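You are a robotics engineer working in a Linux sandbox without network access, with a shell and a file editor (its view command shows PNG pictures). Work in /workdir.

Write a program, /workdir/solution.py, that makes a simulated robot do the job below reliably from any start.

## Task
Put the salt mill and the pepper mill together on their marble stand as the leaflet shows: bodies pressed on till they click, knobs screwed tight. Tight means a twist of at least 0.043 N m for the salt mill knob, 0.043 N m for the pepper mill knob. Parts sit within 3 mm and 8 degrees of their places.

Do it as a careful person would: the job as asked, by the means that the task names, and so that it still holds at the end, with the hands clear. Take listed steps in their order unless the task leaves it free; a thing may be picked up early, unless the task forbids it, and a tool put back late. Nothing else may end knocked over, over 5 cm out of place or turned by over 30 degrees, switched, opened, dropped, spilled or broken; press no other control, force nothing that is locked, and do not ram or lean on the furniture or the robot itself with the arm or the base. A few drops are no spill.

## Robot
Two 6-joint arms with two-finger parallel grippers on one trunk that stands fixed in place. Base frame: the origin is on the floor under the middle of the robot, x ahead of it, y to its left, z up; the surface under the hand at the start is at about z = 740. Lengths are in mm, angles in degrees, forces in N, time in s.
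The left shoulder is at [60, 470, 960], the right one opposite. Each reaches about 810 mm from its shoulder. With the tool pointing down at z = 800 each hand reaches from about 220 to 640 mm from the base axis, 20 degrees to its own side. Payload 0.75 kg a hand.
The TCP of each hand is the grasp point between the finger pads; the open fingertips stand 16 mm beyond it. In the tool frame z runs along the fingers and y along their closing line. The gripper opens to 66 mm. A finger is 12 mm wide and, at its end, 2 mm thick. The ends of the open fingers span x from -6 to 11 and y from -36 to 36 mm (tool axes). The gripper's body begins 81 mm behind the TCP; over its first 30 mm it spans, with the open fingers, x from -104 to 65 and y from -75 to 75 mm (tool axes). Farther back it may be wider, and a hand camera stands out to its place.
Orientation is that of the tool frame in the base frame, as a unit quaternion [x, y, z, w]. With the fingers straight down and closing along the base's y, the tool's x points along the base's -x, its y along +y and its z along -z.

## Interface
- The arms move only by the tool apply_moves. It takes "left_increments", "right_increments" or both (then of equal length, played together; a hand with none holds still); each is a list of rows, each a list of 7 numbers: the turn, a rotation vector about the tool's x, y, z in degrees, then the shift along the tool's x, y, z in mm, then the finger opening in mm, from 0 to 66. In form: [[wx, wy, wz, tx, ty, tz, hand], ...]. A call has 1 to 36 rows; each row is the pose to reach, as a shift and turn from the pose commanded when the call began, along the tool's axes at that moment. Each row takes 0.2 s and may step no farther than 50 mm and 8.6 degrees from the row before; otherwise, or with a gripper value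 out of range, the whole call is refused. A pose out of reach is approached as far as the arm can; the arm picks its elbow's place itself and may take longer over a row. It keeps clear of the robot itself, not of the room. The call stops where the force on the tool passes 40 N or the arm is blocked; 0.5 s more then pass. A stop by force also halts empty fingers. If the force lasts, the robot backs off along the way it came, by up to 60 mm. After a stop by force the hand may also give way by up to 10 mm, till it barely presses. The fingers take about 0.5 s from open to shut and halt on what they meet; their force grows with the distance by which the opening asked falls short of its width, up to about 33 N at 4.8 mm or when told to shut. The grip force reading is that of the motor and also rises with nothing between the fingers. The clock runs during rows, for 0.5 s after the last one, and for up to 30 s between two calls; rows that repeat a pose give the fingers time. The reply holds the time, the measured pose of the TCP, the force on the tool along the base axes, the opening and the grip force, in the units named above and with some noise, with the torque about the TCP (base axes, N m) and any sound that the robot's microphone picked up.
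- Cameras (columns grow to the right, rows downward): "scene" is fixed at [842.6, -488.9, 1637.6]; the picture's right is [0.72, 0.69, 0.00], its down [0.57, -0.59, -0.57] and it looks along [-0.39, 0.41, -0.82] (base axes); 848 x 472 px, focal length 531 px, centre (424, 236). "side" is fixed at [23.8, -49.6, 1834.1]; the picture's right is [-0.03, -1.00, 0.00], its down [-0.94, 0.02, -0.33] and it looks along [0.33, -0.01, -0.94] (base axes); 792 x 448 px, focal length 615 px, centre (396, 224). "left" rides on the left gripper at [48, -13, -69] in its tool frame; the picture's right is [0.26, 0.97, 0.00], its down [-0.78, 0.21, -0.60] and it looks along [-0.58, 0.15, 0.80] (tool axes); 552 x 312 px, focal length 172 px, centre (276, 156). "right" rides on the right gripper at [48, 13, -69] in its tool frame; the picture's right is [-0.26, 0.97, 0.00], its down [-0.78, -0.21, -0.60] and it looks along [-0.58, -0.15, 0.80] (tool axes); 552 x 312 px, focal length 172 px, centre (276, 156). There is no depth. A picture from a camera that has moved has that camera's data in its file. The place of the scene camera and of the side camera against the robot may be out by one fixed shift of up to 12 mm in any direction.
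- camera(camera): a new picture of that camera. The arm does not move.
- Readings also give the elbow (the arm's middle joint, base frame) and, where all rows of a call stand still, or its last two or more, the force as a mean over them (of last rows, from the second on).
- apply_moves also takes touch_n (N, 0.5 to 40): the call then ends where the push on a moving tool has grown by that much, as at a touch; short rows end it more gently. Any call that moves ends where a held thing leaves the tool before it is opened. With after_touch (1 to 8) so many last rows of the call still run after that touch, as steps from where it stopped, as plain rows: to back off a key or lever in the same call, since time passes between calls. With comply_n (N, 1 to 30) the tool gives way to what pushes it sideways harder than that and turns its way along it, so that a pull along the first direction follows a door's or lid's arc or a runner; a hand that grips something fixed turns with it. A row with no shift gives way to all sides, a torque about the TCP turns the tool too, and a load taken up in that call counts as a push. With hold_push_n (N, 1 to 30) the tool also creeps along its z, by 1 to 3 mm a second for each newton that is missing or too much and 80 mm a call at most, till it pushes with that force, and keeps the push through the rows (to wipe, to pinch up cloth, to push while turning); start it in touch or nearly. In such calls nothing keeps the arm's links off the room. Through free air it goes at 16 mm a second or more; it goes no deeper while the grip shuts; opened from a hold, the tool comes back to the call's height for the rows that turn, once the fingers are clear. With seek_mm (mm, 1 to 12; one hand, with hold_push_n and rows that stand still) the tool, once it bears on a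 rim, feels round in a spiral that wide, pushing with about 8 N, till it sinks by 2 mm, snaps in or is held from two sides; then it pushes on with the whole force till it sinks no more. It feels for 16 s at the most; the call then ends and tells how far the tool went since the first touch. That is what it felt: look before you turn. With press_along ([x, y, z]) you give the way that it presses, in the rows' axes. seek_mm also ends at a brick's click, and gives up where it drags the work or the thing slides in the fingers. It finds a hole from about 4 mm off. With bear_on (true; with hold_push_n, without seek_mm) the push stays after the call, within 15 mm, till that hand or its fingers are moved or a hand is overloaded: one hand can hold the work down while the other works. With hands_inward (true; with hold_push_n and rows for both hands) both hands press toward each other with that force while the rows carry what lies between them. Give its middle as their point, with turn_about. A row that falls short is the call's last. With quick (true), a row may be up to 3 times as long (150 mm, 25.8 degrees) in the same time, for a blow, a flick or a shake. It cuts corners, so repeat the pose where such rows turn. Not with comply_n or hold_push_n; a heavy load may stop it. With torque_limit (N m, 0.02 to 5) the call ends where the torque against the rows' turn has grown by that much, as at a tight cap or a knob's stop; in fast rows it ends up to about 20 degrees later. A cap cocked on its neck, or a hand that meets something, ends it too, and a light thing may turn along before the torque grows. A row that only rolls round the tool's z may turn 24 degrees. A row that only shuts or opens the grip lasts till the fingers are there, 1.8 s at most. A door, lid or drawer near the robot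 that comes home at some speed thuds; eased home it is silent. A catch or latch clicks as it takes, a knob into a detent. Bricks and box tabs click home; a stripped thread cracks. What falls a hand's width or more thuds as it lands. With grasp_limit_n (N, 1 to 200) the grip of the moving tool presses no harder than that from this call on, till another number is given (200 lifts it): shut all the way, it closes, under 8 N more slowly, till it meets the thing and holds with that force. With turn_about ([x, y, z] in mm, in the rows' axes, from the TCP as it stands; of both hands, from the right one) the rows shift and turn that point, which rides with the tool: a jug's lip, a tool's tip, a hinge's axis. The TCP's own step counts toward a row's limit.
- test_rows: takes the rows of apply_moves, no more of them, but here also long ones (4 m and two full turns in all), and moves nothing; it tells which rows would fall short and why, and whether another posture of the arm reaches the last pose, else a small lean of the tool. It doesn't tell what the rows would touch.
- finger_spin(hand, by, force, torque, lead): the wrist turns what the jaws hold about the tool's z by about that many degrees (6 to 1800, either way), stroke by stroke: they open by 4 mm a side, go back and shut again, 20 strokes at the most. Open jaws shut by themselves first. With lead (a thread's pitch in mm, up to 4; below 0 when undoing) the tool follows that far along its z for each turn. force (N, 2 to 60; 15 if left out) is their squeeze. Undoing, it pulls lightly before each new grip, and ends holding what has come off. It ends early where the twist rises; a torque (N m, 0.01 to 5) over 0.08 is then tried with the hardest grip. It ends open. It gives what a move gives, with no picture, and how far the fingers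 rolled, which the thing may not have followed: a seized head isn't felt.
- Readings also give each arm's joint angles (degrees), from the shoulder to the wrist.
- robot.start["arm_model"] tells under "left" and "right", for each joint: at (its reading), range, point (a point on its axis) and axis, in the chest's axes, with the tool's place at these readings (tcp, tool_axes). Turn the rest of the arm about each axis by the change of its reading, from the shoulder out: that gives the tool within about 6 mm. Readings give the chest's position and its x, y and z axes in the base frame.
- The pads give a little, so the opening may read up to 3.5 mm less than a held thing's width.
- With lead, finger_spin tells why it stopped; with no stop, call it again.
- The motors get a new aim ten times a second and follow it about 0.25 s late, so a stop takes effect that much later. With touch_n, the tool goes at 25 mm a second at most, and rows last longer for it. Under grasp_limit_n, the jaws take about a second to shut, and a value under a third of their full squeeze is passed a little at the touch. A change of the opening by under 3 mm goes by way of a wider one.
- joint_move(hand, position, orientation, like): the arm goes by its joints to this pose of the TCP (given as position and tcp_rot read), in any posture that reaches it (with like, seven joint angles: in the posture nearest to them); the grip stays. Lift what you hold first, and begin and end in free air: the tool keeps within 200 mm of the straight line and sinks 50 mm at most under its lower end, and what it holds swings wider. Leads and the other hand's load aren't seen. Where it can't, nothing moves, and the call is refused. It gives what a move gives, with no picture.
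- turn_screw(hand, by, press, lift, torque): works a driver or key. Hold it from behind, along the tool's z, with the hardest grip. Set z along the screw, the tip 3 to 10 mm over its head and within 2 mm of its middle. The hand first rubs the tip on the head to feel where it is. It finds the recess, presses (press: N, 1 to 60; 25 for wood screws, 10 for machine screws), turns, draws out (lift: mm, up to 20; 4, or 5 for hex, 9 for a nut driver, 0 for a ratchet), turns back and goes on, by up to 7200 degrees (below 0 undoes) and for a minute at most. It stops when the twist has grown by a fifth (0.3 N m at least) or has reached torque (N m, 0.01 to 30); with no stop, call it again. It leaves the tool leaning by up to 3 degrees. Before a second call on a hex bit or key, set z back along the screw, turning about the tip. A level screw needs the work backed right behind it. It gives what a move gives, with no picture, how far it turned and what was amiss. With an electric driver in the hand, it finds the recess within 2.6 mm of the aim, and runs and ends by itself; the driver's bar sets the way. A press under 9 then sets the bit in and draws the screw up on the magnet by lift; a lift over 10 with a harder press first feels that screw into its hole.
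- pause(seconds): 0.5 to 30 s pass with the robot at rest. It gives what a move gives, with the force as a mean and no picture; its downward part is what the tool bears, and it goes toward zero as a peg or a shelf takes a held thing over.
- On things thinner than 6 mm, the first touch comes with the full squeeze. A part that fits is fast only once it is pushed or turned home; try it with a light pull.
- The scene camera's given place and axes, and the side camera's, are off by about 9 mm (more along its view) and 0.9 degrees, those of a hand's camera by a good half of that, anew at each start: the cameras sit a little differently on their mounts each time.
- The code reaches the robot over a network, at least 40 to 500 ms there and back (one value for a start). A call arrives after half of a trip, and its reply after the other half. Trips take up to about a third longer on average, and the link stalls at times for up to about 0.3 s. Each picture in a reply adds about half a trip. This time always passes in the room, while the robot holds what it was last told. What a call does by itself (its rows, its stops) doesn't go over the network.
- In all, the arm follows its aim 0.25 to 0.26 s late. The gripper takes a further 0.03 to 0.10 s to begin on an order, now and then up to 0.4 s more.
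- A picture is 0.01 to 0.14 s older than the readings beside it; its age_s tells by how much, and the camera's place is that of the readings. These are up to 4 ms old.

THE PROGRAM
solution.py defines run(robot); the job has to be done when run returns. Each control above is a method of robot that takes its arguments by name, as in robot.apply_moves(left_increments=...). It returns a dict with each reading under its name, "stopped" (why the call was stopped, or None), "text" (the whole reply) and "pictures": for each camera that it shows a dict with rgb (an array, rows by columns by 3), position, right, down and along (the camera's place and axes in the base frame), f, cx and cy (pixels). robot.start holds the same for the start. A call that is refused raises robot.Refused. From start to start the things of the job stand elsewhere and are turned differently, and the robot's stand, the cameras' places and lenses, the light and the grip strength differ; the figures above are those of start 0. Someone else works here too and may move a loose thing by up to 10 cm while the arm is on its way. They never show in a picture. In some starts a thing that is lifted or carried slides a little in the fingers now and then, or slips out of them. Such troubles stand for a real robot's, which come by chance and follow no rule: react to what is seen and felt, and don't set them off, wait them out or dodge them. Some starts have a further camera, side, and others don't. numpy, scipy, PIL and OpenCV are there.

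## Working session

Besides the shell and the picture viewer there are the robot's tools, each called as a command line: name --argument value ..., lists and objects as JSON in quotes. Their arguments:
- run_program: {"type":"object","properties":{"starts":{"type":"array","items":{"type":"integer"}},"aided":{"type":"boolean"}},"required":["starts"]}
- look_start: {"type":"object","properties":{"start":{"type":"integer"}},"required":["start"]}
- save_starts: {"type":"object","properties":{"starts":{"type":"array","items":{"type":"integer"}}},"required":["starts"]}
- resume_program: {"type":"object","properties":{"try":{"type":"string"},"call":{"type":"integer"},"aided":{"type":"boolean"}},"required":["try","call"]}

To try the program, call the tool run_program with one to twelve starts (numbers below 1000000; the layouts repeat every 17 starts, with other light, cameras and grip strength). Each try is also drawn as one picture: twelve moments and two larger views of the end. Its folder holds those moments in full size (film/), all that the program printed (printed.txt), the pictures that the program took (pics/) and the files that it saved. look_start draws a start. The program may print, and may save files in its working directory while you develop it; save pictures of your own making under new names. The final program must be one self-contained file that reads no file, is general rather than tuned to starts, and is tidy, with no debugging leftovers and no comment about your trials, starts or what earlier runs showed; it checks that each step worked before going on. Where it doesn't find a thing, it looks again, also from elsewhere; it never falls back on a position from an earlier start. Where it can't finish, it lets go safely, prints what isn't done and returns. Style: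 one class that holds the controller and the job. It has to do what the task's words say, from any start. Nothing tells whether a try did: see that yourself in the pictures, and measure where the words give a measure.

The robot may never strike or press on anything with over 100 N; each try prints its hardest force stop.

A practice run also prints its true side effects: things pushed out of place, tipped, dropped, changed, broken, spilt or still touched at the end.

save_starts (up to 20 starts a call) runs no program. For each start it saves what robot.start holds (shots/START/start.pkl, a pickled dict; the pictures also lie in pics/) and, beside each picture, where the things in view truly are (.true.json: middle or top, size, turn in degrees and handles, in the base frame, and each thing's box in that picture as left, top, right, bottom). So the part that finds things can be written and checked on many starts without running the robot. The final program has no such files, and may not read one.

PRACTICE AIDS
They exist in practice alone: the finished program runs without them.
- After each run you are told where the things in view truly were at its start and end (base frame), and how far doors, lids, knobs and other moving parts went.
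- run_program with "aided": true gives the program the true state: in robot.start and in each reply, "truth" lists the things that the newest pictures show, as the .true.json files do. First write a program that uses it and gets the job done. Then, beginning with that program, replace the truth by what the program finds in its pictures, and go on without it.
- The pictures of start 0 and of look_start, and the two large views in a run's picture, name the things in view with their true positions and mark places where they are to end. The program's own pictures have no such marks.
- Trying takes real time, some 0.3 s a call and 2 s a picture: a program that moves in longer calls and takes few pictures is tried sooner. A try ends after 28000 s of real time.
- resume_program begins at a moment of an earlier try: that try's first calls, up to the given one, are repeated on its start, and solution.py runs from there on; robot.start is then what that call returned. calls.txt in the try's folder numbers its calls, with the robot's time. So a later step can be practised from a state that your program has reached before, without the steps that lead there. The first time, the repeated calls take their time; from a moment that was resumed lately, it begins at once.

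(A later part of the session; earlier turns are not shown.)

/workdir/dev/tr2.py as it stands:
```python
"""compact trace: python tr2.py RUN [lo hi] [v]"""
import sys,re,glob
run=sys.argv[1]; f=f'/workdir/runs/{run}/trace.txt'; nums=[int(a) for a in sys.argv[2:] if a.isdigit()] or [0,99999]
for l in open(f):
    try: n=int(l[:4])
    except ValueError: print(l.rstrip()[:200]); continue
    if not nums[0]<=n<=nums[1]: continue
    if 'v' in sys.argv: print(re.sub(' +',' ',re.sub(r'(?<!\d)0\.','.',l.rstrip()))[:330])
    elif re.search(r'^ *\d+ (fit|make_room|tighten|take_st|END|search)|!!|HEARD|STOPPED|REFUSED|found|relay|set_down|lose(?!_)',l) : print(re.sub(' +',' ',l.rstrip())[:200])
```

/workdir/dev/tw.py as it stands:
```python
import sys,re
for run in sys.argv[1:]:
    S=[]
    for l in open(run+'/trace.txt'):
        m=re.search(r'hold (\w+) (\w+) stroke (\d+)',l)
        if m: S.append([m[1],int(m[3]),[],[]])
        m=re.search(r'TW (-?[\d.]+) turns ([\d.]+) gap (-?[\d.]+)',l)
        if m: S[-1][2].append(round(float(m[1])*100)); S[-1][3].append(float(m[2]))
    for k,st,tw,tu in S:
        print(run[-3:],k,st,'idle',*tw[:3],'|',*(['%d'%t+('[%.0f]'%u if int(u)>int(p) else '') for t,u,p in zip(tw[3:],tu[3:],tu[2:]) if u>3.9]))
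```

run_program --starts '[136,138,139,140,144,147,148,150,151,152]'

```text
start 136: the program ran to its end; ended at 2181 s after 1738 calls; force stops 0; side effects: none; picture: runs/041_start136/film.png
truly, at the start (base frame, mm): marble mill stand middle [482.0, -81.0, 751.0], turned 13.0 degrees; salt mill foot middle [362.0, 270.0, 761.0], turned 146.0 degrees; salt mill shaft middle [536.0, 223.0, 831.0], turned -90.0 degrees; salt burr ring middle [330.0, 41.0, 749.0], turned 53.0 degrees; mill spring middle [417.0, 208.0, 763.0], turned -153.0 degrees; mill bush middle [499.0, 65.0, 748.0], turned -45.0 degrees; salt mill top middle [410.0, 405.0, 757.0], turned -112.0 degrees; pepper mill foot middle [325.0, -133.0, 749.0], turned -13.0 degrees; pepper mill shaft middle [536.0, -313.0, 831.0], turned -90.0 degrees; pepper burr ring middle [357.0, -275.0, 761.0], turned 36.0 degrees; mill spring middle [533.0, -465.0, 751.0], turned -47.0 degrees; mill bush middle [451.0, -399.0, 760.0], turned 152.0 degrees; pepper mill top middle [561.0, -228.0, 769.0], turned -18.0 degrees; salt mill body middle [575.0, 394.0, 790.0], turned -20.0 degrees; salt mill knob middle [474.0, 193.0, 762.0], turned 158.0 degrees; pepper mill body middle [456.0, -493.0, 790.0], turned -56.0 degrees
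truly, at the end (base frame, mm): marble mill stand middle [483.0, -82.0, 751.0], turned 12.0 degrees; salt mill foot middle [431.0, -86.0, 767.0], turned 19.0 degrees; salt mill shaft middle [431.0, -87.0, 837.0], turned -52.0 degrees; salt burr ring middle [431.0, -86.0, 777.0], turned -87.0 degrees; mill spring middle [430.0, -87.0, 792.0], turned -81.0 degrees; mill bush middle [431.0, -86.0, 871.0], turned -28.0 degrees; salt mill top middle [431.0, -87.0, 888.0], turned 46.0 degrees; pepper mill foot middle [533.0, -65.0, 767.0], turned 98.0 degrees; pepper mill shaft middle [533.0, -65.0, 837.0], turned 41.0 degrees; pepper burr ring middle [533.0, -65.0, 777.0], turned -140.0 degrees; mill bush middle [533.0, -65.0, 871.0], turned 1.0 degrees; pepper mill top middle [533.0, -65.0, 888.0], turned 49.0 degrees; salt mill body middle [431.0, -86.0, 820.0], turned 44.0 degrees; salt mill knob middle [431.0, -87.0, 915.0], turned 26.0 degrees; pepper mill body middle [533.0, -65.0, 820.0], turned 151.0 degrees; pepper mill knob middle [533.0, -65.0, 915.0], turned -21.0 degrees
salt knob's tightening: stopped in row 15 (right hand): the held thing left the tool; the commanded pose is now the measured one.
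Both mills are together, their knobs tight.

start 138: the program ran to its end; ended at 2345 s after 1732 calls; force stops 0; side effects: none; picture: runs/041_start138/film.png
truly, at the start (base frame, mm): marble mill stand middle [331.0, -54.0, 751.0], turned -89.0 degrees; salt mill foot middle [531.0, 69.0, 756.0], turned -118.0 degrees; salt mill shaft middle [536.0, 223.0, 831.0], turned -90.0 degrees; salt burr ring middle [317.0, 240.0, 749.0], turned 39.0 degrees; mill spring middle [504.0, 239.0, 763.0], turned -178.0 degrees; mill bush middle [377.0, 373.0, 750.0], turned 9.0 degrees; salt mill top middle [621.0, 242.0, 757.0], turned -9.0 degrees; pepper mill foot middle [565.0, -27.0, 749.0], turned -167.0 degrees; pepper mill shaft middle [536.0, -313.0, 831.0], turned -90.0 degrees; pepper burr ring middle [553.0, -140.0, 749.0], turned -62.0 degrees; mill spring middle [583.0, -357.0, 746.0], turned -13.0 degrees; mill bush middle [603.0, -323.0, 748.0], turned 8.0 degrees; pepper mill top middle [355.0, -469.0, 763.0], turned -42.0 degrees; salt mill body middle [418.0, 211.0, 802.0], turned 77.0 degrees; salt mill knob middle [305.0, 176.0, 750.0], turned -22.0 degrees; pepper mill body middle [472.0, -399.0, 802.0], turned 73.0 degrees
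truly, at the end (base frame, mm): marble mill stand middle [331.0, -54.0, 751.0], turned -89.0 degrees; salt mill foot middle [337.0, -3.0, 767.0], turned -25.0 degrees; salt mill shaft middle [337.0, -3.0, 837.0], turned -157.0 degrees; salt burr ring middle [337.0, -3.0, 777.0], turned 20.0 degrees; mill spring middle [338.0, -3.0, 792.0], turned -83.0 degrees; mill bush middle [338.0, -3.0, 871.0], turned -175.0 degrees; salt mill top middle [338.0, -3.0, 888.0], turned -59.0 degrees; pepper mill foot middle [337.0, -106.0, 767.0], turned 72.0 degrees; pepper mill shaft middle [338.0, -106.0, 837.0], turned 169.0 degrees; pepper burr ring middle [337.0, -106.0, 777.0], turned -51.0 degrees; mill bush middle [337.0, -106.0, 871.0], turned -55.0 degrees; pepper mill top middle [337.0, -106.0, 888.0], turned 89.0 degrees; salt mill body middle [337.0, -3.0, 820.0], turned -63.0 degrees; salt mill knob middle [337.0, -3.0, 915.0], turned -157.0 degrees; pepper mill body middle [337.0, -106.0, 820.0], turned 4.0 degrees; pepper mill knob middle [337.0, -106.0, 915.0], turned -127.0 degrees
Both mills are together, their knobs tight.

start 139: the program ran to its end; ended at 2193 s after 1783 calls; force stops 0; side effects: none; picture: runs/041_start139/film.png
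truly, at the start (base frame, mm): marble mill stand middle [404.0, -58.0, 751.0], turned 179.0 degrees; salt mill foot middle [531.0, 45.0, 749.0], turned -167.0 degrees; salt mill shaft middle [536.0, 223.0, 831.0], turned -90.0 degrees; salt burr ring middle [635.0, 269.0, 749.0], turned -12.0 degrees; mill spring middle [308.0, 41.0, 751.0], turned -85.0 degrees; mill bush middle [408.0, 266.0, 760.0], turned 163.0 degrees; salt mill top middle [322.0, 381.0, 757.0], turned -67.0 degrees; pepper mill foot middle [358.0, -197.0, 761.0], turned 13.0 degrees; pepper mill shaft middle [536.0, -313.0, 831.0], turned -90.0 degrees; pepper burr ring middle [317.0, -352.0, 749.0], turned 87.0 degrees; mill spring middle [544.0, -172.0, 751.0], turned 45.0 degrees; mill bush middle [410.0, 37.0, 748.0], turned 25.0 degrees; pepper mill top middle [403.0, -346.0, 769.0], turned 77.0 degrees; salt mill body middle [550.0, 446.0, 766.0], turned 8.0 degrees; salt mill knob middle [534.0, -51.0, 750.0], turned 8.0 degrees; pepper mill body middle [651.0, -472.0, 766.0], turned 69.0 degrees
truly, at the end (base frame, mm): marble mill stand middle [404.0, -59.0, 751.0], turned 179.0 degrees; salt mill foot middle [456.0, -65.0, 767.0], turned -96.0 degrees; salt mill shaft middle [457.0, -65.0, 837.0], turned -87.0 degrees; salt burr ring middle [456.0, -65.0, 777.0], turned -22.0 degrees; mill bush middle [456.0, -65.0, 871.0], turned -89.0 degrees; salt mill top middle [456.0, -65.0, 888.0], turned 102.0 degrees; pepper mill foot middle [352.0, -64.0, 767.0], turned 123.0 degrees; pepper mill shaft middle [351.0, -64.0, 838.0], turned -74.0 degrees; pepper burr ring middle [351.0, -64.0, 777.0], turned 75.0 degrees; mill bush middle [351.0, -64.0, 871.0], turned 54.0 degrees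; pepper mill top middle [351.0, -64.0, 888.0], turned 25.0 degrees; salt mill body middle [456.0, -65.0, 820.0], turned 136.0 degrees; salt mill knob middle [457.0, -65.0, 915.0], turned 19.0 degrees; pepper mill body middle [352.0, -64.0, 820.0], turned 38.0 degrees; pepper mill knob middle [351.0, -64.0, 915.0], turned 157.0 degrees; prep board middle [451.0, -314.0, 751.0], turned -89.0 degrees
salt foot: the foot is not where it was.
pepper ring: the ring has to be taken another way.
Both mills are together, their knobs tight.

start 140: the program ran to its end; ended at 2730 s after 2013 calls; force stops 0; side effects: none; picture: runs/041_start140/film.png
truly, at the start (base frame, mm): marble mill stand middle [506.0, 54.0, 751.0], turned -100.0 degrees; salt mill foot middle [439.0, 487.0, 749.0], turned -93.0 degrees; salt mill shaft middle [536.0, 323.0, 831.0], turned -90.0 degrees; salt burr ring middle [607.0, 437.0, 749.0], turned 161.0 degrees; mill spring middle [306.0, 239.0, 751.0], turned -53.0 degrees; mill bush middle [317.0, 20.0, 748.0], turned -34.0 degrees; salt mill top middle [312.0, 368.0, 763.0], turned -116.0 degrees; pepper mill foot middle [465.0, -379.0, 749.0], turned -109.0 degrees; pepper mill shaft middle [536.0, -213.0, 831.0], turned -90.0 degrees; pepper burr ring middle [361.0, -84.0, 761.0], turned -73.0 degrees; mill spring middle [305.0, -127.0, 751.0], turned -167.0 degrees; mill bush middle [347.0, 105.0, 748.0], turned 120.0 degrees; pepper mill top middle [369.0, -394.0, 757.0], turned 13.0 degrees; salt mill body middle [469.0, 318.0, 802.0], turned 38.0 degrees; salt mill knob middle [590.0, 207.0, 750.0], turned -71.0 degrees; pepper mill body middle [627.0, -212.0, 790.0], turned -159.0 degrees
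truly, at the end (base frame, mm): marble mill stand middle [506.0, 54.0, 751.0], turned -100.0 degrees; salt mill foot middle [522.0, 104.0, 767.0], turned 161.0 degrees; salt mill shaft middle [522.0, 104.0, 837.0], turned -26.0 degrees; salt burr ring middle [522.0, 104.0, 777.0], turned -100.0 degrees; mill spring middle [522.0, 104.0, 792.0], turned -30.0 degrees; mill bush middle [504.0, 1.0, 871.0], turned -99.0 degrees; salt mill top middle [522.0, 103.0, 888.0], turned 160.0 degrees; pepper mill foot middle [504.0, 2.0, 767.0], turned -142.0 degrees; pepper mill shaft middle [504.0, 2.0, 837.0], turned -46.0 degrees; pepper burr ring middle [504.0, 2.0, 777.0], turned -120.0 degrees; mill spring middle [505.0, 2.0, 792.0], turned 161.0 degrees; mill bush middle [522.0, 104.0, 871.0], turned 22.0 degrees; pepper mill top middle [504.0, 2.0, 888.0], turned -130.0 degrees; salt mill body middle [522.0, 104.0, 820.0], turned -74.0 degrees; salt mill knob middle [522.0, 104.0, 915.0], turned 35.0 degrees; pepper mill body middle [504.0, 2.0, 820.0], turned -174.0 degrees
pepper foot: the foot does not sit right.
Both mills are together, their knobs tight.

start 144: the program ran to its end; ended at 2775 s after 1796 calls; force stops 0; side effects: none; picture: runs/041_start144/film.png
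truly, at the start (base frame, mm): marble mill stand middle [504.0, 103.0, 751.0], turned -90.0 degrees; salt mill foot middle [412.0, 550.0, 749.0], turned -149.0 degrees; salt mill shaft middle [532.0, 374.0, 831.0], turned -92.0 degrees; salt burr ring middle [528.0, 247.0, 761.0], turned 61.0 degrees; mill spring middle [490.0, 347.0, 763.0], turned 26.0 degrees; mill bush middle [313.0, 223.0, 748.0], turned 158.0 degrees; salt mill top middle [346.0, 428.0, 769.0], turned 8.0 degrees; pepper mill foot middle [337.0, -332.0, 749.0], turned -174.0 degrees; pepper mill shaft middle [536.0, -163.0, 831.0], turned -90.0 degrees; pepper burr ring middle [403.0, 41.0, 749.0], turned 179.0 degrees; mill spring middle [594.0, -142.0, 751.0], turned -141.0 degrees; mill bush middle [414.0, -337.0, 748.0], turned -14.0 degrees; pepper mill top middle [572.0, -74.0, 769.0], turned 129.0 degrees; salt mill body middle [493.0, 458.0, 802.0], turned -121.0 degrees; salt mill knob middle [287.0, 139.0, 750.0], turned -3.0 degrees; pepper mill body middle [548.0, -295.0, 802.0], turned 25.0 degrees
truly, at the end (base frame, mm): marble mill stand middle [505.0, 104.0, 751.0], turned -90.0 degrees; salt mill foot middle [510.0, 155.0, 767.0], turned -125.0 degrees; salt mill shaft middle [510.0, 155.0, 837.0], turned -116.0 degrees; salt burr ring middle [510.0, 155.0, 777.0], turned 71.0 degrees; mill spring middle [510.0, 154.0, 792.0], turned 43.0 degrees; salt mill top middle [510.0, 155.0, 888.0], turned -122.0 degrees; pepper mill foot middle [511.0, 51.0, 767.0], turned 14.0 degrees; pepper mill shaft middle [511.0, 51.0, 837.0], turned -41.0 degrees; pepper burr ring middle [511.0, 51.0, 777.0], turned 163.0 degrees; mill spring middle [510.0, 51.0, 792.0], turned -112.0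 degrees; mill bush middle [511.0, 52.0, 871.0], turned -138.0 degrees; pepper mill top middle [511.0, 52.0, 888.0], turned 148.0 degrees; salt mill body middle [510.0, 155.0, 820.0], turned 24.0 degrees; salt mill knob middle [510.0, 155.0, 915.0], turned 51.0 degrees; pepper mill body middle [511.0, 51.0, 820.0], turned -3.0 degrees; pepper mill knob middle [511.0, 51.0, 915.0], turned 107.0 degrees
salt body: the body slipped out of the fingers.
Both mills are together, their knobs tight.

start 147: the program ran to its end; ended at 2367 s after 1636 calls; force stops 0; side effects: none; picture: runs/041_start147/film.png
truly, at the start (base frame, mm): marble mill stand middle [395.0, 56.0, 751.0], turned -41.0 degrees; salt mill foot middle [309.0, 219.0, 761.0], turned 61.0 degrees; salt mill shaft middle [486.0, 323.0, 831.0], turned -90.0 degrees; salt burr ring middle [286.0, 296.0, 761.0], turned 92.0 degrees; mill spring middle [416.0, 456.0, 763.0], turned -10.0 degrees; mill bush middle [272.0, 428.0, 754.0], turned -55.0 degrees; salt mill top middle [408.0, 299.0, 769.0], turned 102.0 degrees; pepper mill foot middle [428.0, -224.0, 761.0], turned -11.0 degrees; pepper mill shaft middle [486.0, -213.0, 831.0], turned -90.0 degrees; pepper burr ring middle [352.0, -342.0, 761.0], turned 161.0 degrees; mill spring middle [402.0, -366.0, 746.0], turned -15.0 degrees; mill bush middle [502.0, -105.0, 760.0], turned 85.0 degrees; pepper mill top middle [284.0, -356.0, 763.0], turned 59.0 degrees; salt mill body middle [580.0, 359.0, 790.0], turned -61.0 degrees; salt mill knob middle [332.0, 406.0, 762.0], turned -57.0 degrees; pepper mill body middle [578.0, -276.0, 790.0], turned -170.0 degrees
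truly, at the end (base frame, mm): marble mill stand middle [395.0, 56.0, 751.0], turned -41.0 degrees; salt mill foot middle [359.0, 94.0, 767.0], turned 60.0 degrees; salt mill shaft middle [359.0, 94.0, 837.0], turned -111.0 degrees; salt burr ring middle [359.0, 94.0, 777.0], turned -87.0 degrees; mill spring middle [359.0, 95.0, 792.0], turned 171.0 degrees; mill bush middle [359.0, 95.0, 871.0], turned -8.0 degrees; salt mill top middle [359.0, 94.0, 888.0], turned 168.0 degrees; pepper mill foot middle [438.0, 26.0, 767.0], turned 119.0 degrees; pepper mill shaft middle [438.0, 27.0, 838.0], turned -129.0 degrees; pepper burr ring middle [438.0, 26.0, 777.0], turned 109.0 degrees; mill spring middle [438.0, 26.0, 792.0], turned 105.0 degrees; mill bush middle [438.0, 26.0, 871.0], turned 63.0 degrees; pepper mill top middle [438.0, 27.0, 888.0], turned -120.0 degrees; salt mill body middle [359.0, 94.0, 820.0], turned -101.0 degrees; salt mill knob middle [359.0, 94.0, 915.0], turned 32.0 degrees; pepper mill body middle [438.0, 26.0, 820.0], turned 132.0 degrees
salt top: the top is not where it was.
Both mills are together, their knobs tight.

start 148: the program ran to its end; ended at 2517 s after 1769 calls; force stops 0; side effects: none; picture: runs/041_start148/film.png
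truly, at the start (base frame, mm): marble mill stand middle [419.0, 0.0, 751.0], turned 168.0 degrees; salt mill foot middle [326.0, 351.0, 761.0], turned -5.0 degrees; salt mill shaft middle [478.0, 220.0, 831.0], turned -91.0 degrees; salt burr ring middle [536.0, 206.0, 749.0], turned 14.0 degrees; mill spring middle [276.0, -68.0, 751.0], turned -69.0 degrees; mill bush middle [316.0, 178.0, 760.0], turned -141.0 degrees; salt mill top middle [417.0, 338.0, 769.0], turned 106.0 degrees; pepper mill foot middle [433.0, -181.0, 761.0], turned 37.0 degrees; pepper mill shaft middle [486.0, -313.0, 831.0], turned -90.0 degrees; pepper burr ring middle [491.0, -379.0, 761.0], turned 51.0 degrees; mill spring middle [482.0, -440.0, 763.0], turned -70.0 degrees; mill bush middle [276.0, -166.0, 750.0], turned 95.0 degrees; pepper mill top middle [315.0, -430.0, 769.0], turned -124.0 degrees; salt mill body middle [606.0, 342.0, 766.0], turned 178.0 degrees; salt mill knob middle [384.0, -111.0, 750.0], turned 94.0 degrees; pepper mill body middle [570.0, -368.0, 790.0], turned -40.0 degrees
truly, at the end (base frame, mm): marble mill stand middle [419.0, 0.0, 751.0], turned 168.0 degrees; salt mill foot middle [469.0, -18.0, 767.0], turned 156.0 degrees; salt mill shaft middle [469.0, -18.0, 837.0], turned 118.0 degrees; salt burr ring middle [469.0, -18.0, 777.0], turned -63.0 degrees; mill spring middle [469.0, -18.0, 792.0], turned -153.0 degrees; mill bush middle [468.0, -18.0, 871.0], turned 20.0 degrees; salt mill top middle [469.0, -18.0, 888.0], turned -54.0 degrees; pepper mill foot middle [367.0, 4.0, 767.0], turned -173.0 degrees; pepper mill shaft middle [367.0, 4.0, 838.0], turned 42.0 degrees; pepper burr ring middle [367.0, 4.0, 777.0], turned -48.0 degrees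; mill spring middle [368.0, 4.0, 792.0], turned 142.0 degrees; mill bush middle [367.0, 4.0, 871.0], turned -22.0 degrees; pepper mill top middle [367.0, 4.0, 888.0], turned 51.0 degrees; salt mill body middle [469.0, -18.0, 820.0], turned -100.0 degrees; salt mill knob middle [469.0, -18.0, 915.0], turned -13.0 degrees; pepper mill body middle [367.0, 4.0, 820.0], turned 99.0 degrees
salt body: the body is not where it was.
Both mills are together, their knobs tight.

start 150: the program ran to its end; ended at 4261 s after 2699 calls; force stops 2, the hardest at 40 N; side effects: none; picture: runs/041_start150/film.png
truly, at the start (base frame, mm): marble mill stand middle [497.0, 112.0, 751.0], turned -92.0 degrees; salt mill foot middle [342.0, 182.0, 749.0], turned -51.0 degrees; salt mill shaft middle [536.0, 373.0, 831.0], turned -90.0 degrees; salt burr ring middle [588.0, 202.0, 749.0], turned -164.0 degrees; mill spring middle [355.0, 321.0, 763.0], turned -7.0 degrees; mill bush middle [567.0, 302.0, 760.0], turned -61.0 degrees; salt mill top middle [587.0, 532.0, 757.0], turned -103.0 degrees; pepper mill foot middle [321.0, 67.0, 749.0], turned -16.0 degrees; pepper mill shaft middle [536.0, -163.0, 831.0], turned -90.0 degrees; pepper burr ring middle [585.0, -60.0, 756.0], turned 41.0 degrees; mill spring middle [314.0, -184.0, 751.0], turned -77.0 degrees; mill bush middle [302.0, -113.0, 748.0], turned -4.0 degrees; pepper mill top middle [451.0, -121.0, 769.0], turned 162.0 degrees; salt mill body middle [416.0, 554.0, 790.0], turned -77.0 degrees; salt mill knob middle [335.0, 245.0, 762.0], turned -173.0 degrees; pepper mill body middle [473.0, -287.0, 802.0], turned -54.0 degrees
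truly, at the end (base frame, mm): marble mill stand middle [439.0, 118.0, 751.0], turned -81.0 degrees; salt mill foot middle [437.0, 171.0, 767.0], turned 106.0 degrees; salt mill shaft middle [438.0, 171.0, 837.0], turned -164.0 degrees; salt burr ring middle [438.0, 171.0, 777.0], turned 129.0 degrees; mill spring middle [438.0, 171.0, 792.0], turned -41.0 degrees; mill bush middle [437.0, 170.0, 871.0], turned 35.0 degrees; salt mill top middle [438.0, 171.0, 888.0], turned -156.0 degrees; pepper mill foot middle [453.0, 68.0, 767.0], turned 155.0 degrees; pepper burr ring middle [453.0, 68.0, 777.0], turned 56.0 degrees; mill spring middle [452.0, 68.0, 792.0], turned 118.0 degrees; pepper mill top middle [453.0, 68.0, 888.0], turned -122.0 degrees; salt mill body middle [437.0, 171.0, 820.0], turned -25.0 degrees; salt mill knob middle [438.0, 171.0, 915.0], turned 110.0 degrees; pepper mill body middle [453.0, 68.0, 820.0], turned 134.0 degrees; pepper mill knob middle [453.0, 68.0, 915.0], turned 157.0 degrees; prep board middle [453.0, 373.0, 751.0], turned -90.0 degrees
salt foot: the stand is not where it was.
solution.py:2465: RuntimeWarning: invalid value encountered in arccos
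  if np.isfinite(r.cost): PEND.append('plan %s t%.0f o%.0f c%.1f'%(r.arm.side[0],np.degrees(np.arccos(-r.hold[2,2]))*(1 if r.hold[2,0]<=0 else -1),r.opening,r.cost))
salt foot: the foot cannot be brought to its place.
salt foot: the foot is not between the fingers.
pepper foot: the foot does not sit right.
salt ring: the ring cannot be put down as it is held.
pepper body: the stand is not where it was.
pepper body: the stand is not where it was.
pepper body: the body is not between the fingers.
Both mills are together, their knobs tight.

start 151: the program ran to its end; ended at 3244 s after 1870 calls; force stops 0; side effects: none; picture: runs/041_start151/film.png
truly, at the start (base frame, mm): marble mill stand middle [372.0, -37.0, 751.0], turned -60.0 degrees; salt mill foot middle [303.0, 257.0, 749.0], turned -177.0 degrees; salt mill shaft middle [536.0, 223.0, 831.0], turned -90.0 degrees; salt burr ring middle [422.0, 378.0, 749.0], turned -115.0 degrees; mill spring middle [355.0, 146.0, 763.0], turned -166.0 degrees; mill bush middle [562.0, -72.0, 748.0], turned 87.0 degrees; salt mill top middle [429.0, 298.0, 769.0], turned -105.0 degrees; pepper mill foot middle [432.0, -322.0, 761.0], turned 89.0 degrees; pepper mill shaft middle [536.0, -313.0, 831.0], turned -90.0 degrees; pepper burr ring middle [602.0, -315.0, 749.0], turned -89.0 degrees; mill spring middle [586.0, -373.0, 751.0], turned 98.0 degrees; mill bush middle [544.0, -459.0, 754.0], turned 150.0 degrees; pepper mill top middle [455.0, -404.0, 769.0], turned -138.0 degrees; salt mill body middle [318.0, 411.0, 766.0], turned 27.0 degrees; salt mill knob middle [534.0, 378.0, 750.0], turned 107.0 degrees; pepper mill body middle [327.0, -523.0, 766.0], turned -14.0 degrees
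truly, at the end (base frame, mm): marble mill stand middle [372.0, -37.0, 751.0], turned -59.0 degrees; salt mill foot middle [351.0, 10.0, 767.0], turned -56.0 degrees; salt mill shaft middle [350.0, 10.0, 837.0], turned -106.0 degrees; salt burr ring middle [351.0, 10.0, 777.0], turned -140.0 degrees; mill bush middle [351.0, 10.0, 871.0], turned -34.0 degrees; salt mill top middle [350.0, 10.0, 888.0], turned -7.0 degrees; pepper mill foot middle [404.0, -78.0, 767.0], turned -17.0 degrees; pepper mill shaft middle [404.0, -79.0, 838.0], turned 87.0 degrees; pepper mill top middle [404.0, -79.0, 888.0], turned 95.0 degrees; salt mill body middle [351.0, 10.0, 820.0], turned 162.0 degrees; salt mill knob middle [350.0, 10.0, 915.0], turned 140.0 degrees; pepper mill body middle [404.0, -78.0, 820.0], turned -126.0 degrees; pepper mill knob middle [404.0, -79.0, 915.0], turned 74.0 degrees; prep board middle [463.0, -316.0, 751.0], turned -88.0 degrees; prep board middle [454.0, 223.0, 751.0], turned -90.0 degrees
pepper ring: the ring cannot be put down as it is held.
pepper spring: the spring cannot be put down as it is held.
salt bush: the bush is not where it was.
Both mills are together, their knobs tight.

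start 152: the program ran to its end; ended at 2579 s after 1822 calls; force stops 0; side effects: none; picture: runs/041_start152/film.png
truly, at the start (base frame, mm): marble mill stand middle [496.0, 56.0, 751.0], turned -179.0 degrees; salt mill foot middle [509.0, 375.0, 761.0], turned 152.0 degrees; salt mill shaft middle [585.0, 276.0, 831.0], turned -89.0 degrees; salt burr ring middle [478.0, 182.0, 761.0], turned 176.0 degrees; mill spring middle [399.0, 168.0, 763.0], turned 12.0 degrees; mill bush middle [406.0, 314.0, 760.0], turned -166.0 degrees; salt mill top middle [374.0, 397.0, 764.0], turned -122.0 degrees; pepper mill foot middle [681.0, -331.0, 749.0], turned 8.0 degrees; pepper mill shaft middle [586.0, -263.0, 831.0], turned -90.0 degrees; pepper burr ring middle [515.0, -431.0, 749.0], turned 56.0 degrees; mill spring middle [434.0, -397.0, 763.0], turned -104.0 degrees; mill bush middle [538.0, -340.0, 760.0], turned -151.0 degrees; pepper mill top middle [632.0, -424.0, 757.0], turned -171.0 degrees; salt mill body middle [680.0, 388.0, 790.0], turned -125.0 degrees; salt mill knob middle [571.0, 231.0, 762.0], turned 153.0 degrees; pepper mill body middle [411.0, -73.0, 790.0], turned 63.0 degrees
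truly, at the end (base frame, mm): marble mill stand middle [496.0, 56.0, 751.0], turned -179.0 degrees; salt mill foot middle [548.0, 51.0, 767.0], turned -128.0 degrees; salt mill shaft middle [548.0, 51.0, 837.0], turned -131.0 degrees; salt burr ring middle [548.0, 51.0, 777.0], turned -143.0 degrees; mill bush middle [548.0, 51.0, 871.0], turned 6.0 degrees; salt mill top middle [548.0, 51.0, 888.0], turned 58.0 degrees; pepper mill foot middle [444.0, 49.0, 767.0], turned 19.0 degrees; pepper mill shaft middle [443.0, 49.0, 838.0], turned -80.0 degrees; pepper burr ring middle [444.0, 49.0, 777.0], turned -48.0 degrees; mill bush middle [444.0, 49.0, 871.0], turned 179.0 degrees; pepper mill top middle [443.0, 50.0, 888.0], turned -70.0 degrees; salt mill body middle [548.0, 51.0, 820.0], turned 157.0 degrees; salt mill knob middle [548.0, 51.0, 915.0], turned 62.0 degrees; pepper mill body middle [444.0, 49.0, 820.0], turned 76.0 degrees; pepper mill knob middle [443.0, 50.0, 915.0], turned -3.0 degrees; prep board middle [503.0, 275.0, 751.0], turned -89.0 degrees
pepper spring: the spring has to be taken another way.
Both mills are together, their knobs tight.
```

```bash
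cd /workdir/runs; grep -H END 041*/trace.txt; python ../dev/tw.py 041_start* | cut -c1-200; grep -H "!!\|HEARD.*thud\|STOPPED" 041*/trace.txt | sed 's/041_start//; s/\/trace.txt//' | cut -c1-170
```

```text
041_start136/trace.txt:1734 END t2181 r4718 c304 m366
041_start138/trace.txt:1728 END t2345 r5121 c370 m436
041_start139/trace.txt:1779 END t2194 r4847 c363 m426
041_start140/trace.txt:2013 END t2730 r6167 c322 m342
041_start144/trace.txt:1794 END t2775 r5949 c311 m375
041_start147/trace.txt:1634 END t2367 r5083 c314 m409
041_start148/trace.txt:1767 END t2517 r5667 c370 m367
041_start150/trace.txt:2695 END t4261 r7231 c701 m477
041_start151/trace.txt:1867 END t3244 r6161 c402 m447
041_start152/trace.txt:1817 END t2578 r5694 c308 m344
136 top 120 idle 3 5 9 | -1[4] -5 7 3[5] -2 -2 0[6] 16 9
136 top 120 idle -3 4 1 | 14 12 15[8] 17
136 top 82 idle 7 -6 5 | 7[4] 12 5 2 15[5] 7 1 8 7[6] 8 15 7 23 27[7]
138 top 120 idle 2 0 11 | -1[4] 0 8 1[5] -2 9 11[6] 16 8 10[7] 3 19 11[8] 12
138 top 105 idle 8 2 14 | -2[4] 12 3 7[5] 3 8 3 9[6] 30 15 38[7] 16 17 21 21[8]
139 top 112 idle 13 16 9 | 7[4] 13 7 10[5] 15 7 11 23[6] 21 13 10[7] 19 20 18[8]
139 top 120 idle 1 4 3 | 1[4] 7 4 8[5] 5 1 5[6] 14 15 14[7] 15 22 13[8] 17
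140 knob 82 idle 16 23 17 | 29[4] 11 19 20 15[5] 18 18 13 23[6] 44 40
140 top 75 idle 17 14 18 | 7[4] 13 7 17 18 23[5] 25 16 22 16 20[6] 28 39 23 37 32[7] 33 36 43 34 31[8]
144 knob 75 idle 11 2 3 | 15[4] 11 7 9 9 3[5] 9 12 15 17 25[6] 33 44
144 top 90 idle 14 19 18 | 18[4] 15 9 13 21[5] 17 18 17 18[6] 26 23 25 21[7] 24 30 27 34[8]
147 top 120 idle 2 7 4 | 15[4] 10 15 6[5] 14 10 10[6] 25 18 18[7] 21 18 25[8] 26
147 top 120 idle 9 17 17 | 16[4] 20 14 1[5] 12 10 17[6] 17 33 37[7] 33 31 26[8] 33
148 top 105 idle 12 8 15 | 10[4] 6 14 6[5] 14 7 4 4[6] 19 15 16[7] 10 14 24 18[8]
148 top 120 idle 8 6 10 | 9[4] 0 7 11[5] 10 16 7[6] 5 9 10[7] 3 18 11[8] -3 16 8[9] 6 9 14[10] 10 24
150 top 75 idle 24 27 28 | 13[4] 11 15 15 19 16[5] 16 24 18 16 20[6] 33 32 34 27 25[7] 34 27 28 29 32[8] 24 32 35 25[9] 29 33 34 39
150 top 112 idle 30 16 23 | 20[4] 26 22 19[5] 26 14 24 32[6] 26 35 31[7] 29 31 38[8]
151 top 120 idle 3 -1 -4 | 19[4] 14 21 18[5] 13 26 13[6] 20 33
151 top 82 idle 3 7 8 | 6[4] 7 11 10 17[5] 11 24 11 10[6] 24 14 16 13 22[7] 30 32
152 top 75 idle 11 11 13 | 13[4] 8 15 17 19 13[5] 20 10 14 10 29[6] 27 28 24 20 33[7] 33
152 top 120 idle 23 12 8 | 7[4] 14 7 9[5] 3 17 5[6] 32 29 20[7] 29 23 20[8] 20
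136:1225   STOPPED stopped in row 15 (right hand): the held thing left the tool; the commanded pose is now the measured one
136:1225   !! stopped in row 15 (right hand): the held thing left the tool; the commanded pose is now the measured one
139: 184   !! the foot is not where it was
139: 483   !! the ring has to be taken another way
140: 291    !! the foot does not sit right
144: 554   STOPPED stopped in row 7 (left hand): the held thing left the tool; the commanded pose is now the measured one
144: 554   !! the body slipped out of the fingers
147: 819   !! the top is not where it was
148: 568   !! the body is not where it was
150: 160    STOPPED stopped (right hand): the force on the tool passed its limit at 40 N (the readings are from after the stop); the commanded pose is now the measured on
150: 253   !! the stand is not where it was
150: 341   !! the foot cannot be brought to its place
150: 433     !! the foot is not between the fingers
150: 605    !! the foot does not sit right
150: 778   !! the ring cannot be put down as it is held
150: 853 STOPPED stopped (right hand): the force on the tool passed its limit at 40 N (the readings are from after the stop); the commanded pose is now the measured one
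150:1115   !! the stand is not where it was
150:1127  !! the body is not where it was
150:1258   !! the stand is not where it was
150:1332    !! the body is not between the fingers
151: 478   !! the ring cannot be put down as it is held
151: 481  !! the ring cannot be put down as it is held
151: 628   !! the spring cannot be put down as it is held
151: 630  !! the spring cannot be put down as it is held
151: 844   !! the bush is not where it was
152: 505   !! the spring has to be taken another way
```

View /workdir/runs/041_start150/film.png

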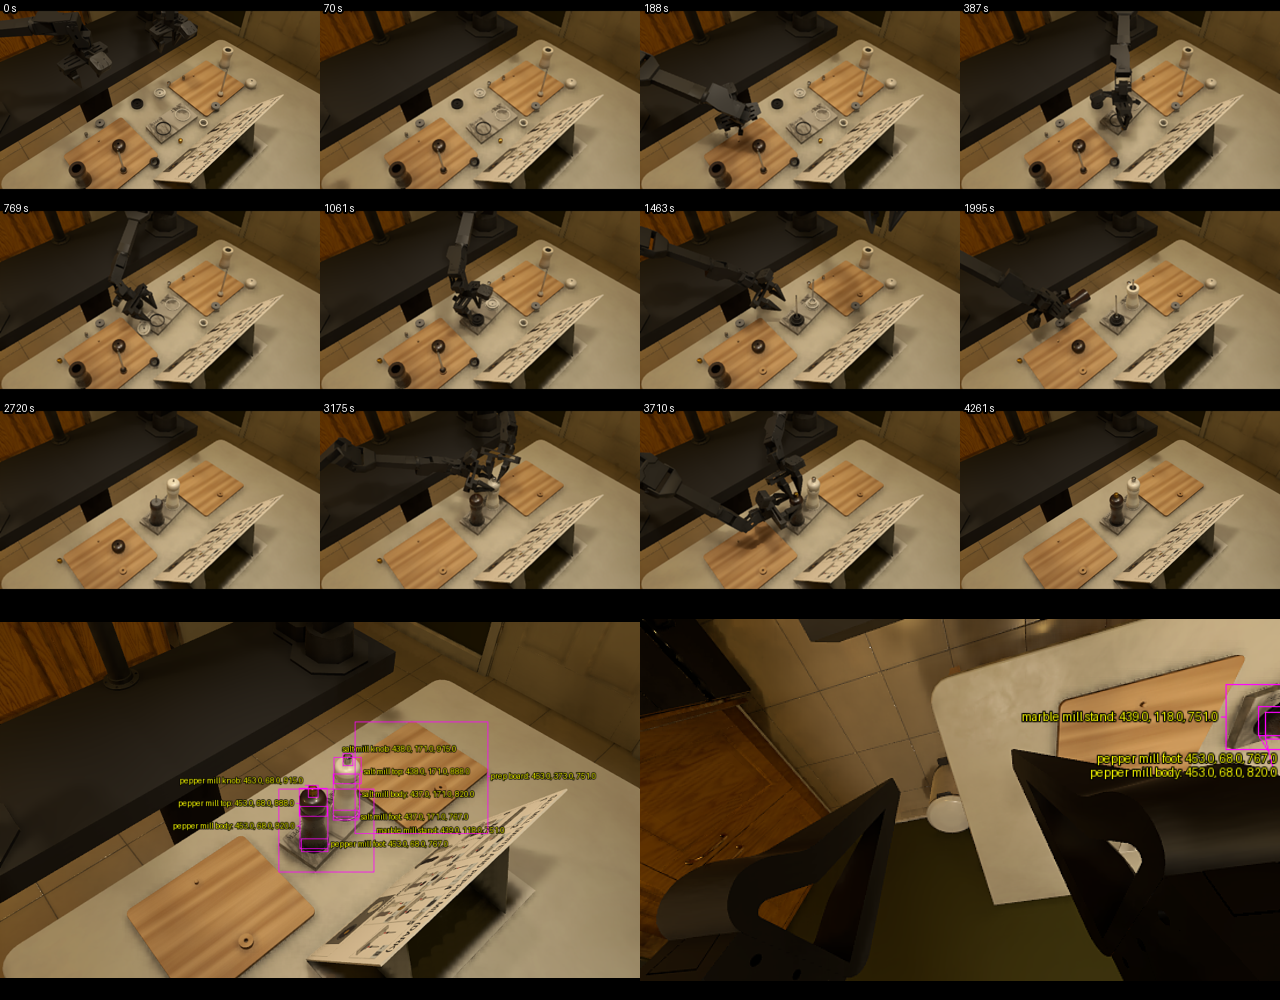

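```bash
cd /workdir/dev; python tr2.py 041_start150 225 660 v | cut -c1-250 | grep -v "^ *[0-9]* *\. \(view\|NOVIEW\)$" | uniq -c -f1 | cut -c6- | head -150
```

```text
 1  229 . l:Pkno.35 l:Pkno.50 l:Ptop.62 l:Pbus.57 l:Pfoo.44
 1  231 fit foot salt [t408 r652 c151]
 1  231 fell_into_place foot salt [t408 r652 c151]
 1  231 . plan l t15 o66 c.5
 1  231 pick Sfoot [t408 r655 c154]
 1  244 . l:Sfoo.49 l:Skno.36 l:Pfoo.51 l:Sspr.36 l:Sfoo.40 l:Sfoo.33 w53.0
 1  247 . l:Sfoo.35
 1  247 insert left Sfoot [t431 r677 c154]
 1  253 . l:stan.05 l:Sfoo.32 r:stan.05 r:Sfoo.35 => [2.79 2.61] h35.5 l.5
 1  253 lose stand
 1  253 !! the stand is not where it was
 1  258 set_down left [t450 r703 c155]
 1  268 . l:Sfoo.37 l:Sfoo.13 l:Pkno.39 l:Ptop.82 l:Prin.18
 1  270 fit foot salt [t468 r723 c155]
 1  270 fell_into_place foot salt [t468 r723 c155]
 1  270 search [t468 r741 c155]
 1  312 identify
 1  312 . noplan
 1  312 relay Sfoot [t538 r806 c164]
 1  312 . plan r tnan o32 c1.9
 1  312 . plan r t40 o32 c1.9
 1  312 pick Pknob
 1  325 . r:Pkno.46 r:Ptop.55 r:Sfoo.17 r:Pfoo.36 r:Pkno.51 r:Pkno.39 w16.0
 1  328 . r:Pkno.39
 1  328 set_down right
 1  339 . r:Pkno.32 r:Pkno.55 r:Pbod.54
 1  341 . noplan
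 1  341 relay Sfoot [t597 r888 c184]
 1  341 lose Sfoot
 1  341 !! the foot cannot be brought to its place
 1  341 fit foot salt [t597 r899 c190]
 1  341 fell_into_place foot salt [t597 r899 c190]
 1  341 search [t597 r899 c190]
 1  396 identify
 1  396 found Sfoo.23/179 missing []
 1  396 close_looks Sfoot 40
 1  399 . l:stan.45 l:Srin.63 l:Pbus.51 l:Sbus.31 l:Sfoo.32 => Sfoot [447.3 67. 765.8] l180
 1  406 . r:Ptop.34 r:stan.48 r:Pfoo.31 r:Sfoo.08 => Sfoot [447.2 66.9 765.8] l180
 1  409 lose Sfoot
 1  409 found Sfoo.28/180 missing []
 1  409 close_looks Sfoot 40
 1  412 . l:stan.44 l:Pfoo.32 l:Sfoo.07 => Sfoot [432.4 164.5 765.9] l180
 1  418 . r:stan.50 r:Pfoo.13 r:Srin.52 r:Sfoo.34 => Sfoot [433.7 163.7 765.7] l180
 1  421 lose Sfoot
 1  421 found Sfoo.40/179 missing []
 1  421 . noplan
 1  421 relay Sfoot [t732 r1055 c223]
10  421 . noplan
 1  421 . plan r t135 o66 c15.7
 2  421 . noplan
 1  421 . plan l t135 o66 c26.4
 1  421 . plan l t25 o66 c.2
 1  421 pick Sfoot
 1  433 . l:Sfoo.41 l:Pfoo.42 l:Sfoo.67 l:Sfoo.43
 1  433 lose Sfoot
 1  433 !! the foot is not between the fingers
 1  438 fit foot salt [t786 r1138 c251]
 1  438 fell_into_place foot salt [t786 r1138 c251]
 1  438 search [t786 r1138 c251]
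 1  488 identify
 1  488 found Sfoo.22/180 missing []
 1  488 close_looks Sfoot 40
 1  491 . l:stan.45 l:Pfoo.32 l:Sfoo.19 => Sfoot [433.8 166.5 766. ] l180
 1  497 . r:stan.50 r:Pfoo.30 r:Srin.55 r:Sfoo.34 => Sfoot [434.5 164.6 765.7] l180
 1  500 lose Sfoot
 1  500 found Sfoo.29/134 missing []
 1  500 close_looks Sfoot 40
 1  503 . l:Srin.71 l:stan.22 l:Sfoo.17 => Sfoot [622.5 174.6 759.7] l134
 1  506 . l:Srin.62 l:Sbus.46 l:Ssha.51 l:Sfoo.21 => Sfoot [622.5 174.6 759.7] l134
 1  508 lose Sfoot
 1  508 found Sfoo.19/18 missing []
 1  508 close_looks Sfoot 40
 1  511 . r:Ptop.62 r:Psha.36 r:Pfoo.39 r:stan.30 r:Sfoo.38 => Sfoot [457.8 -12.4 756.6] l18
 1  517 . l:stan.39 l:Pfoo.44 l:Ptop.05 l:Pbus.39 l:Sfoo.34 => Sfoot [458.1 -12.5 756.3] l18
 1  519 lose Sfoot
 1  519 found Sfoo.20/18 missing []
 1  519 . plan l t15 o66 c.4
 1  519 pick Sfoot [t922 r1296 c289]
 1  531 . l:Sfoo.50 l:Ptop.42 l:Prin.33 l:Sfoo.29 l:Sfoo.25 w53.0
 1  534 . l:Sfoo.36
 1  534 insert left Sfoot [t950 r1320 c290]
 1  541 . l:stan.43 l:Sfoo.35 r:stan.25 r:Sfoo.24 r:Sfoo.35 RECAP.00
 1  541 . => [-.56 -1.14] h35.4 l.9
 1  544 . >23.0:22.8(2.1,F3) l:stan.42 l:Sfoo.35 r:stan.25 r:Sfoo.28 r:Sfoo.32 RECAP.00
 1  544 . => [-1.83 -.1 ] h22.8 l.8
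 1  545 . >14.0:14.6(1.3,F4)
 1  545 thread Sfoot 5 stand 1
 1  548 . >9.0:9.3(1.0,F4) l:stan.43 l:Sfoo.36 r:stan.16 r:Sfoo.28 r:Sfoo.35 RECAP.00
 1  548 . => [-1.09 -.29] h9.0 l.5
 1  551 . >9.0:8.6(.9,F1) l:stan.42 l:Sfoo.33 r:stan.19 r:Sfoo.28 r:Sfoo.37 RECAP.00
 1  551 . => [-.25 .81] h8.6 l.3
 1  555 . >4.2:5.2(.6,F5) >-.2:4.8(1.6,F10) l:stan.41 l:Sfoo.37 r:stan.24 r:Sfoo.22 r:Sfoo.27 RECAP.00
 1  555 . => [ 1.74 -.88] h4.6 l.5
 1  558 inspect Sfoot
 1  560 . l:stan.45 l:Sfoo.44 r:stan.25 r:Sfoo.38 => [-.75 .16] h1.6 l1.9
 1  562 . l:stan.46 l:Sfoo.34 r:stan.27 r:Sfoo.41 => [-.72 .15] h1.6 l2.0
 1  567 fit foot pepper [t988 r1365 c292]
 1  567 fell_into_place foot pepper [t988 r1365 c292]
 1  567 . plan l t15 o66 c.5
 1  567 pick Pfoot [t988 r1370 c297]
 1  576 . l:Pfoo.59 l:Pfoo.51 l:Pfoo.32 w53.0
 1  579 . l:Pfoo.36
 1  579 insert left Pfoot [t1007 r1388 c297]
 1  585 . l:stan.42 l:Pfoo.25 l:Pfoo.26 RECAP.00
 1  586 . r:stan.46 r:Pfoo.25 r:Pfoo.23 RECAP.00
 1  586 . => [1.01 1.07] h43.4 l1.2
 1  588 . >23.0:22.1(.9,F2) l:stan.38 l:Pfoo.20 l:Pfoo.25 RECAP.00
 1  589 . r:stan.44 r:Pfoo.24 r:Pfoo.35 RECAP.00
 1  589 . => [ 1.56 -.78] h22.5 l1.6
 1  590 . >14.0:15.6(2.3,F3)
 1  590 thread Pfoot 5 stand 1
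 1  592 . >9.0:10.9(1.4,F3) l:stan.36 l:Pfoo.27 l:Pfoo.28 RECAP.00
 1  593 . r:stan.41 r:Pfoo.17 r:Pfoo.20 RECAP.00
 1  593 . => [ .4 -.63] h10.6 l.6
 1  597 . >7.0:6.3(.2,F2) >3.4:3.7(.6,F4) >-.2:3.6(.9,F9) l:stan.33 l:Pfoo.25 l:Pfoo.24 RECAP.00
 1  598 . r:stan.40 r:Pfoo.09 r:Pfoo.13 RECAP.00
 1  598 . => [.67 .02] h3.8 l1.1
 1  601 inspect Pfoot
 1  603 . l:stan.40 l:Pfoo.39 r:stan.42 r:Pfoo.28 => [2.62 1.71] h4.0 l5.1
 1  605 . l:stan.39 l:Pfoo.34 r:stan.42 r:Pfoo.29 => [2.75 1.77] h3.9 l5.0
 1  605 !! the foot does not sit right
 1  611 fit foot pepper [t1051 r1441 c303]
 1  611 fell_into_place foot pepper [t1051 r1441 c303]
 1  611 . plan l t15 o66 c.3
 1  611 pick Pfoot [t1051 r1446 c306]
 1  623 . l:Pfoo.56 l:Pfoo.52 l:Pfoo.35 w53.0
 1  626 . l:Pfoo.41
 1  626 insert left Pfoot [t1073 r1466 c307]
 1  632 . l:stan.41 l:Pfoo.29 l:Pfoo.29 RECAP.00
 1  633 . r:stan.45 r:Pfoo.40 => [.63 .49] h39.2 l.4
 1  635 . >23.0:22.6(.4,F3) l:stan.37 l:Pfoo.20 l:Pfoo.22 RECAP.00
 1  636 . r:stan.44 r:Pfoo.28 r:Pfoo.25 RECAP.00
 1  636 . => [ .45 -.07] h21.6 l.2
 1  637 . >14.0:14.2(.6,F4)
 1  637 thread Pfoot 5 stand 1
 1  639 . >9.0:7.9(.7,F2) l:stan.43 l:Pfoo.29 l:Pfoo.29 RECAP.00
 1  640 . r:stan.40 r:Pfoo.17 r:Pfoo.19 RECAP.00
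 1  640 . => [ 1.14 -.23] h8.0 l.6
 1  642 . >9.0:7.2(.3,F1) l:stan.36 l:Pfoo.29 l:Pfoo.27 RECAP.00
 1  643 . r:stan.41 r:Pfoo.15 r:Pfoo.14 RECAP.00
 1  643 . => [-.03 -.41] h7.6 l.4
 1  646 . >3.7:5.0(1.2,F2) >-.2:3.2(.8,F6) l:stan.42 l:Pfoo.22 l:Pfoo.23 RECAP.00
 1  647 . r:stan.42 r:Pfoo.14 r:Pfoo.19 RECAP.00
 1  647 . => [-.76 .94] h3.4 l1.0
 1  650 inspect Pfoot
 1  652 . l:stan.49 l:Pfoo.34 r:stan.46 r:Pfoo.18 => [. .44] h.3 l1.2
 1  654 . l:stan.43 l:Pfoo.45 r:stan.44 r:Pfoo.18 => [-.06 .42] h.4 l1.1
 1  660 fit shaft salt [t1114 r1520 c310]
 1  660 fell_into_place shaft salt [t1114 r1520 c310]
 1  660 . plan l t25 o32 c.2
```

```bash
cd /workdir/dev; python tr2.py 041_start150 1090 1420 v | cut -c1-230 | grep -v "^ *[0-9]* *\. \(view\|NOVIEW\)$" | uniq -c -f1 | cut -c6- | head -90
```

```text
 1 1090 . l:stan.32 l:Sfoo.21 l:Ssha.39 l:Sbod.52 r:stan.30 r:Sfoo.13 r:Ssha.46 r:Sbod.29 => [.51 1. ] h11.1 l.3
 1 1092 . l:stan.34 l:Ssha.40 l:Sfoo.27 l:Sbod.46 r:stan.31 r:Sfoo.04 r:Ssha.49 r:Sbod.28 => [.65 1.22] h11.1 l.3
 1 1097 fit body pepper [t1715 r2254 c384]
 1 1097 fell_into_place body pepper [t1715 r2254 c384]
 1 1097 . plan r t50 o65 c1.4
 1 1097 pick Pbody [t1715 r2256 c386]
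 1 1108 . r:Pbod.43 r:Pkno.45 r:Pbod.41 r:Pbod.38 w50.3
 1 1111 . r:Pbod.27
 1 1111 insert right Pbody [t1734 r2273 c387]
 1 1115 . r:Pbod.66 => [-.8 .48] h181.2 l.5
 1 1115 lose stand
 1 1115 !! the stand is not where it was
 1 1117 set_down right [t1744 r2284 c388]
 1 1127 . r:Pbod.67 r:Pbod.07
 1 1127 lose Pbody [t1758 r2304 c388]
 1 1127 !! the body is not where it was
 1 1129 fit body pepper [t1762 r2307 c388]
 1 1129 fell_into_place body pepper [t1762 r2307 c388]
 1 1129 search [t1762 r2307 c388]
 1 1190 identify
 1 1190 found Pbod.45/88 missing []
 1 1190 close_looks Pbody 40
 1 1193 . l:Psha.52 l:Sbod.18 l:Pspr.23 l:Sfoo.05 l:Prin.45 l:Pfoo.51 l:stan.53 l:Pbus.56 l:Ptop.46 l:Pbod.38 => Pbody [323.1 16.7 768.5] l88
 1 1199 . r:Psha.35 r:Ptop.59 r:Pbus.61 r:Pspr.31 r:Prin.29 r:Pfoo.38 r:stan.53 r:Pbod.31 => Pbody [323. 17. 768.7] l89
 1 1201 lose Pbody
 1 1201 found Pbod.44/91 missing []
 1 1201 close_looks Pbody 40
 1 1204 . l:Psha.47 l:Sbod.16 l:Pspr.23 l:Sfoo.09 l:Prin.44 l:Pfoo.49 l:stan.52 l:Pbus.53 l:Ptop.45 l:Pbod.55 => Pbody [323.1 16.4 767.4] l91
 1 1210 . r:Psha.14 r:Ptop.35 r:Pbus.62 r:Pspr.35 r:Prin.37 r:Pfoo.43 r:stan.58 r:Pbod.36 => Pbody [323.1 16.7 767.7] l91
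 1 1212 lose Pbody
 1 1212 found Pbod.48/91 missing []
 1 1212 . noplan
 1 1212 relay Pbody [t1908 r2481 c451]
 8 1212 . noplan
 1 1212 . plan r t90 o65 c4.7
 1 1212 . plan r t50 o65 c2.8
 1 1212 pick Pbody
 1 1225 . r:Pbod.37 r:Pbus.63 r:Pbod.69 r:Pbod.40 w50.0
 1 1228 . r:Pbod.13
 1 1228 set_down right
 1 1239 . r:Pbod.41 r:Pbod.82 r:Pbus.55
 1 1241 . plan r t55 o65 c3.7
 1 1241 pick Pbody [t1978 r2553 c470]
 1 1251 . r:Pbod.57 r:Pbus.39 r:Pbod.20 r:Pbod.05 w49.6
 1 1254 . r:Pbod.07
 1 1254 insert right Pbody [t1995 r2570 c471]
 1 1258 . r:Pbod.11 r:Pbod.12 RECAP.00
 1 1258 . => [.52 2.79] h200.1 l1.5
 1 1258 lose stand
 1 1258 !! the stand is not where it was
 1 1260 set_down right [t2006 r2583 c472]
 1 1270 . r:Pbod.09 r:Pbod.07 r:Pbus.42 r:Ptop.33
 1 1273 fit body pepper [t2026 r2606 c473]
 1 1273 fell_into_place body pepper [t2026 r2606 c473]
 1 1273 search [t2026 r2606 c473]
 1 1320 identify
 1 1320 . plan l t25 o65 c.0
 1 1320 pick Pbody [t2083 r2658 c481]
 1 1332 . l:Pbod.04 l:Pbus.48 l:Ptop.50 l:Pbod.09 l:Pbod.10
 1 1332 lose Pbody
 1 1332 !! the body is not between the fingers
 1 1338 fit body pepper [t2116 r2680 c481]
 1 1338 fell_into_place body pepper [t2116 r2680 c481]
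 1 1338 search [t2116 r2680 c481]
 1 1393 identify
 1 1393 found Pbod.22/88 missing []
 1 1393 close_looks Pbody 40
 1 1396 . l:Psha.47 l:Sbod.15 l:Pspr.22 l:Sfoo.17 l:Prin.53 l:Pfoo.50 l:stan.50 l:Pbus.49 l:Ptop.46 l:Pbod.36 => Pbody [325.3 16.2 768.1] l88
 1 1402 . r:Psha.55 r:Ptop.40 r:Pspr.33 r:Prin.38 r:Pbus.45 r:Pfoo.33 r:stan.42 r:Pbod.19 => Pbody [325. 16.4 767.8] l88
 1 1404 lose Pbody
 1 1404 found Pbod.23/91 missing []
 1 1404 close_looks Pbody 40
 1 1407 . l:Psha.42 l:Sbod.15 l:Pspr.22 l:Prin.43 l:Sfoo.07 l:Pfoo.42 l:stan.49 l:Ptop.45 l:Pbod.31 => Pbody [325.1 16.2 767. ] l91
 1 1413 . r:Psha.55 r:Ptop.39 r:Pspr.29 r:Prin.25 r:Pbus.42 r:Pfoo.24 r:stan.42 r:Pbod.30 => Pbody [324.9 16.7 767.6] l91
 1 1415 lose Pbody
 1 1415 found Pbod.22/91 missing []
 1 1415 . noplan
 1 1415 relay Pbody [t2250 r2829 c541]
 8 1415 . noplan
 1 1415 . plan r t90 o65 c4.7
 1 1415 . plan r t50 o65 c2.7
 1 1415 pick Pbody
```

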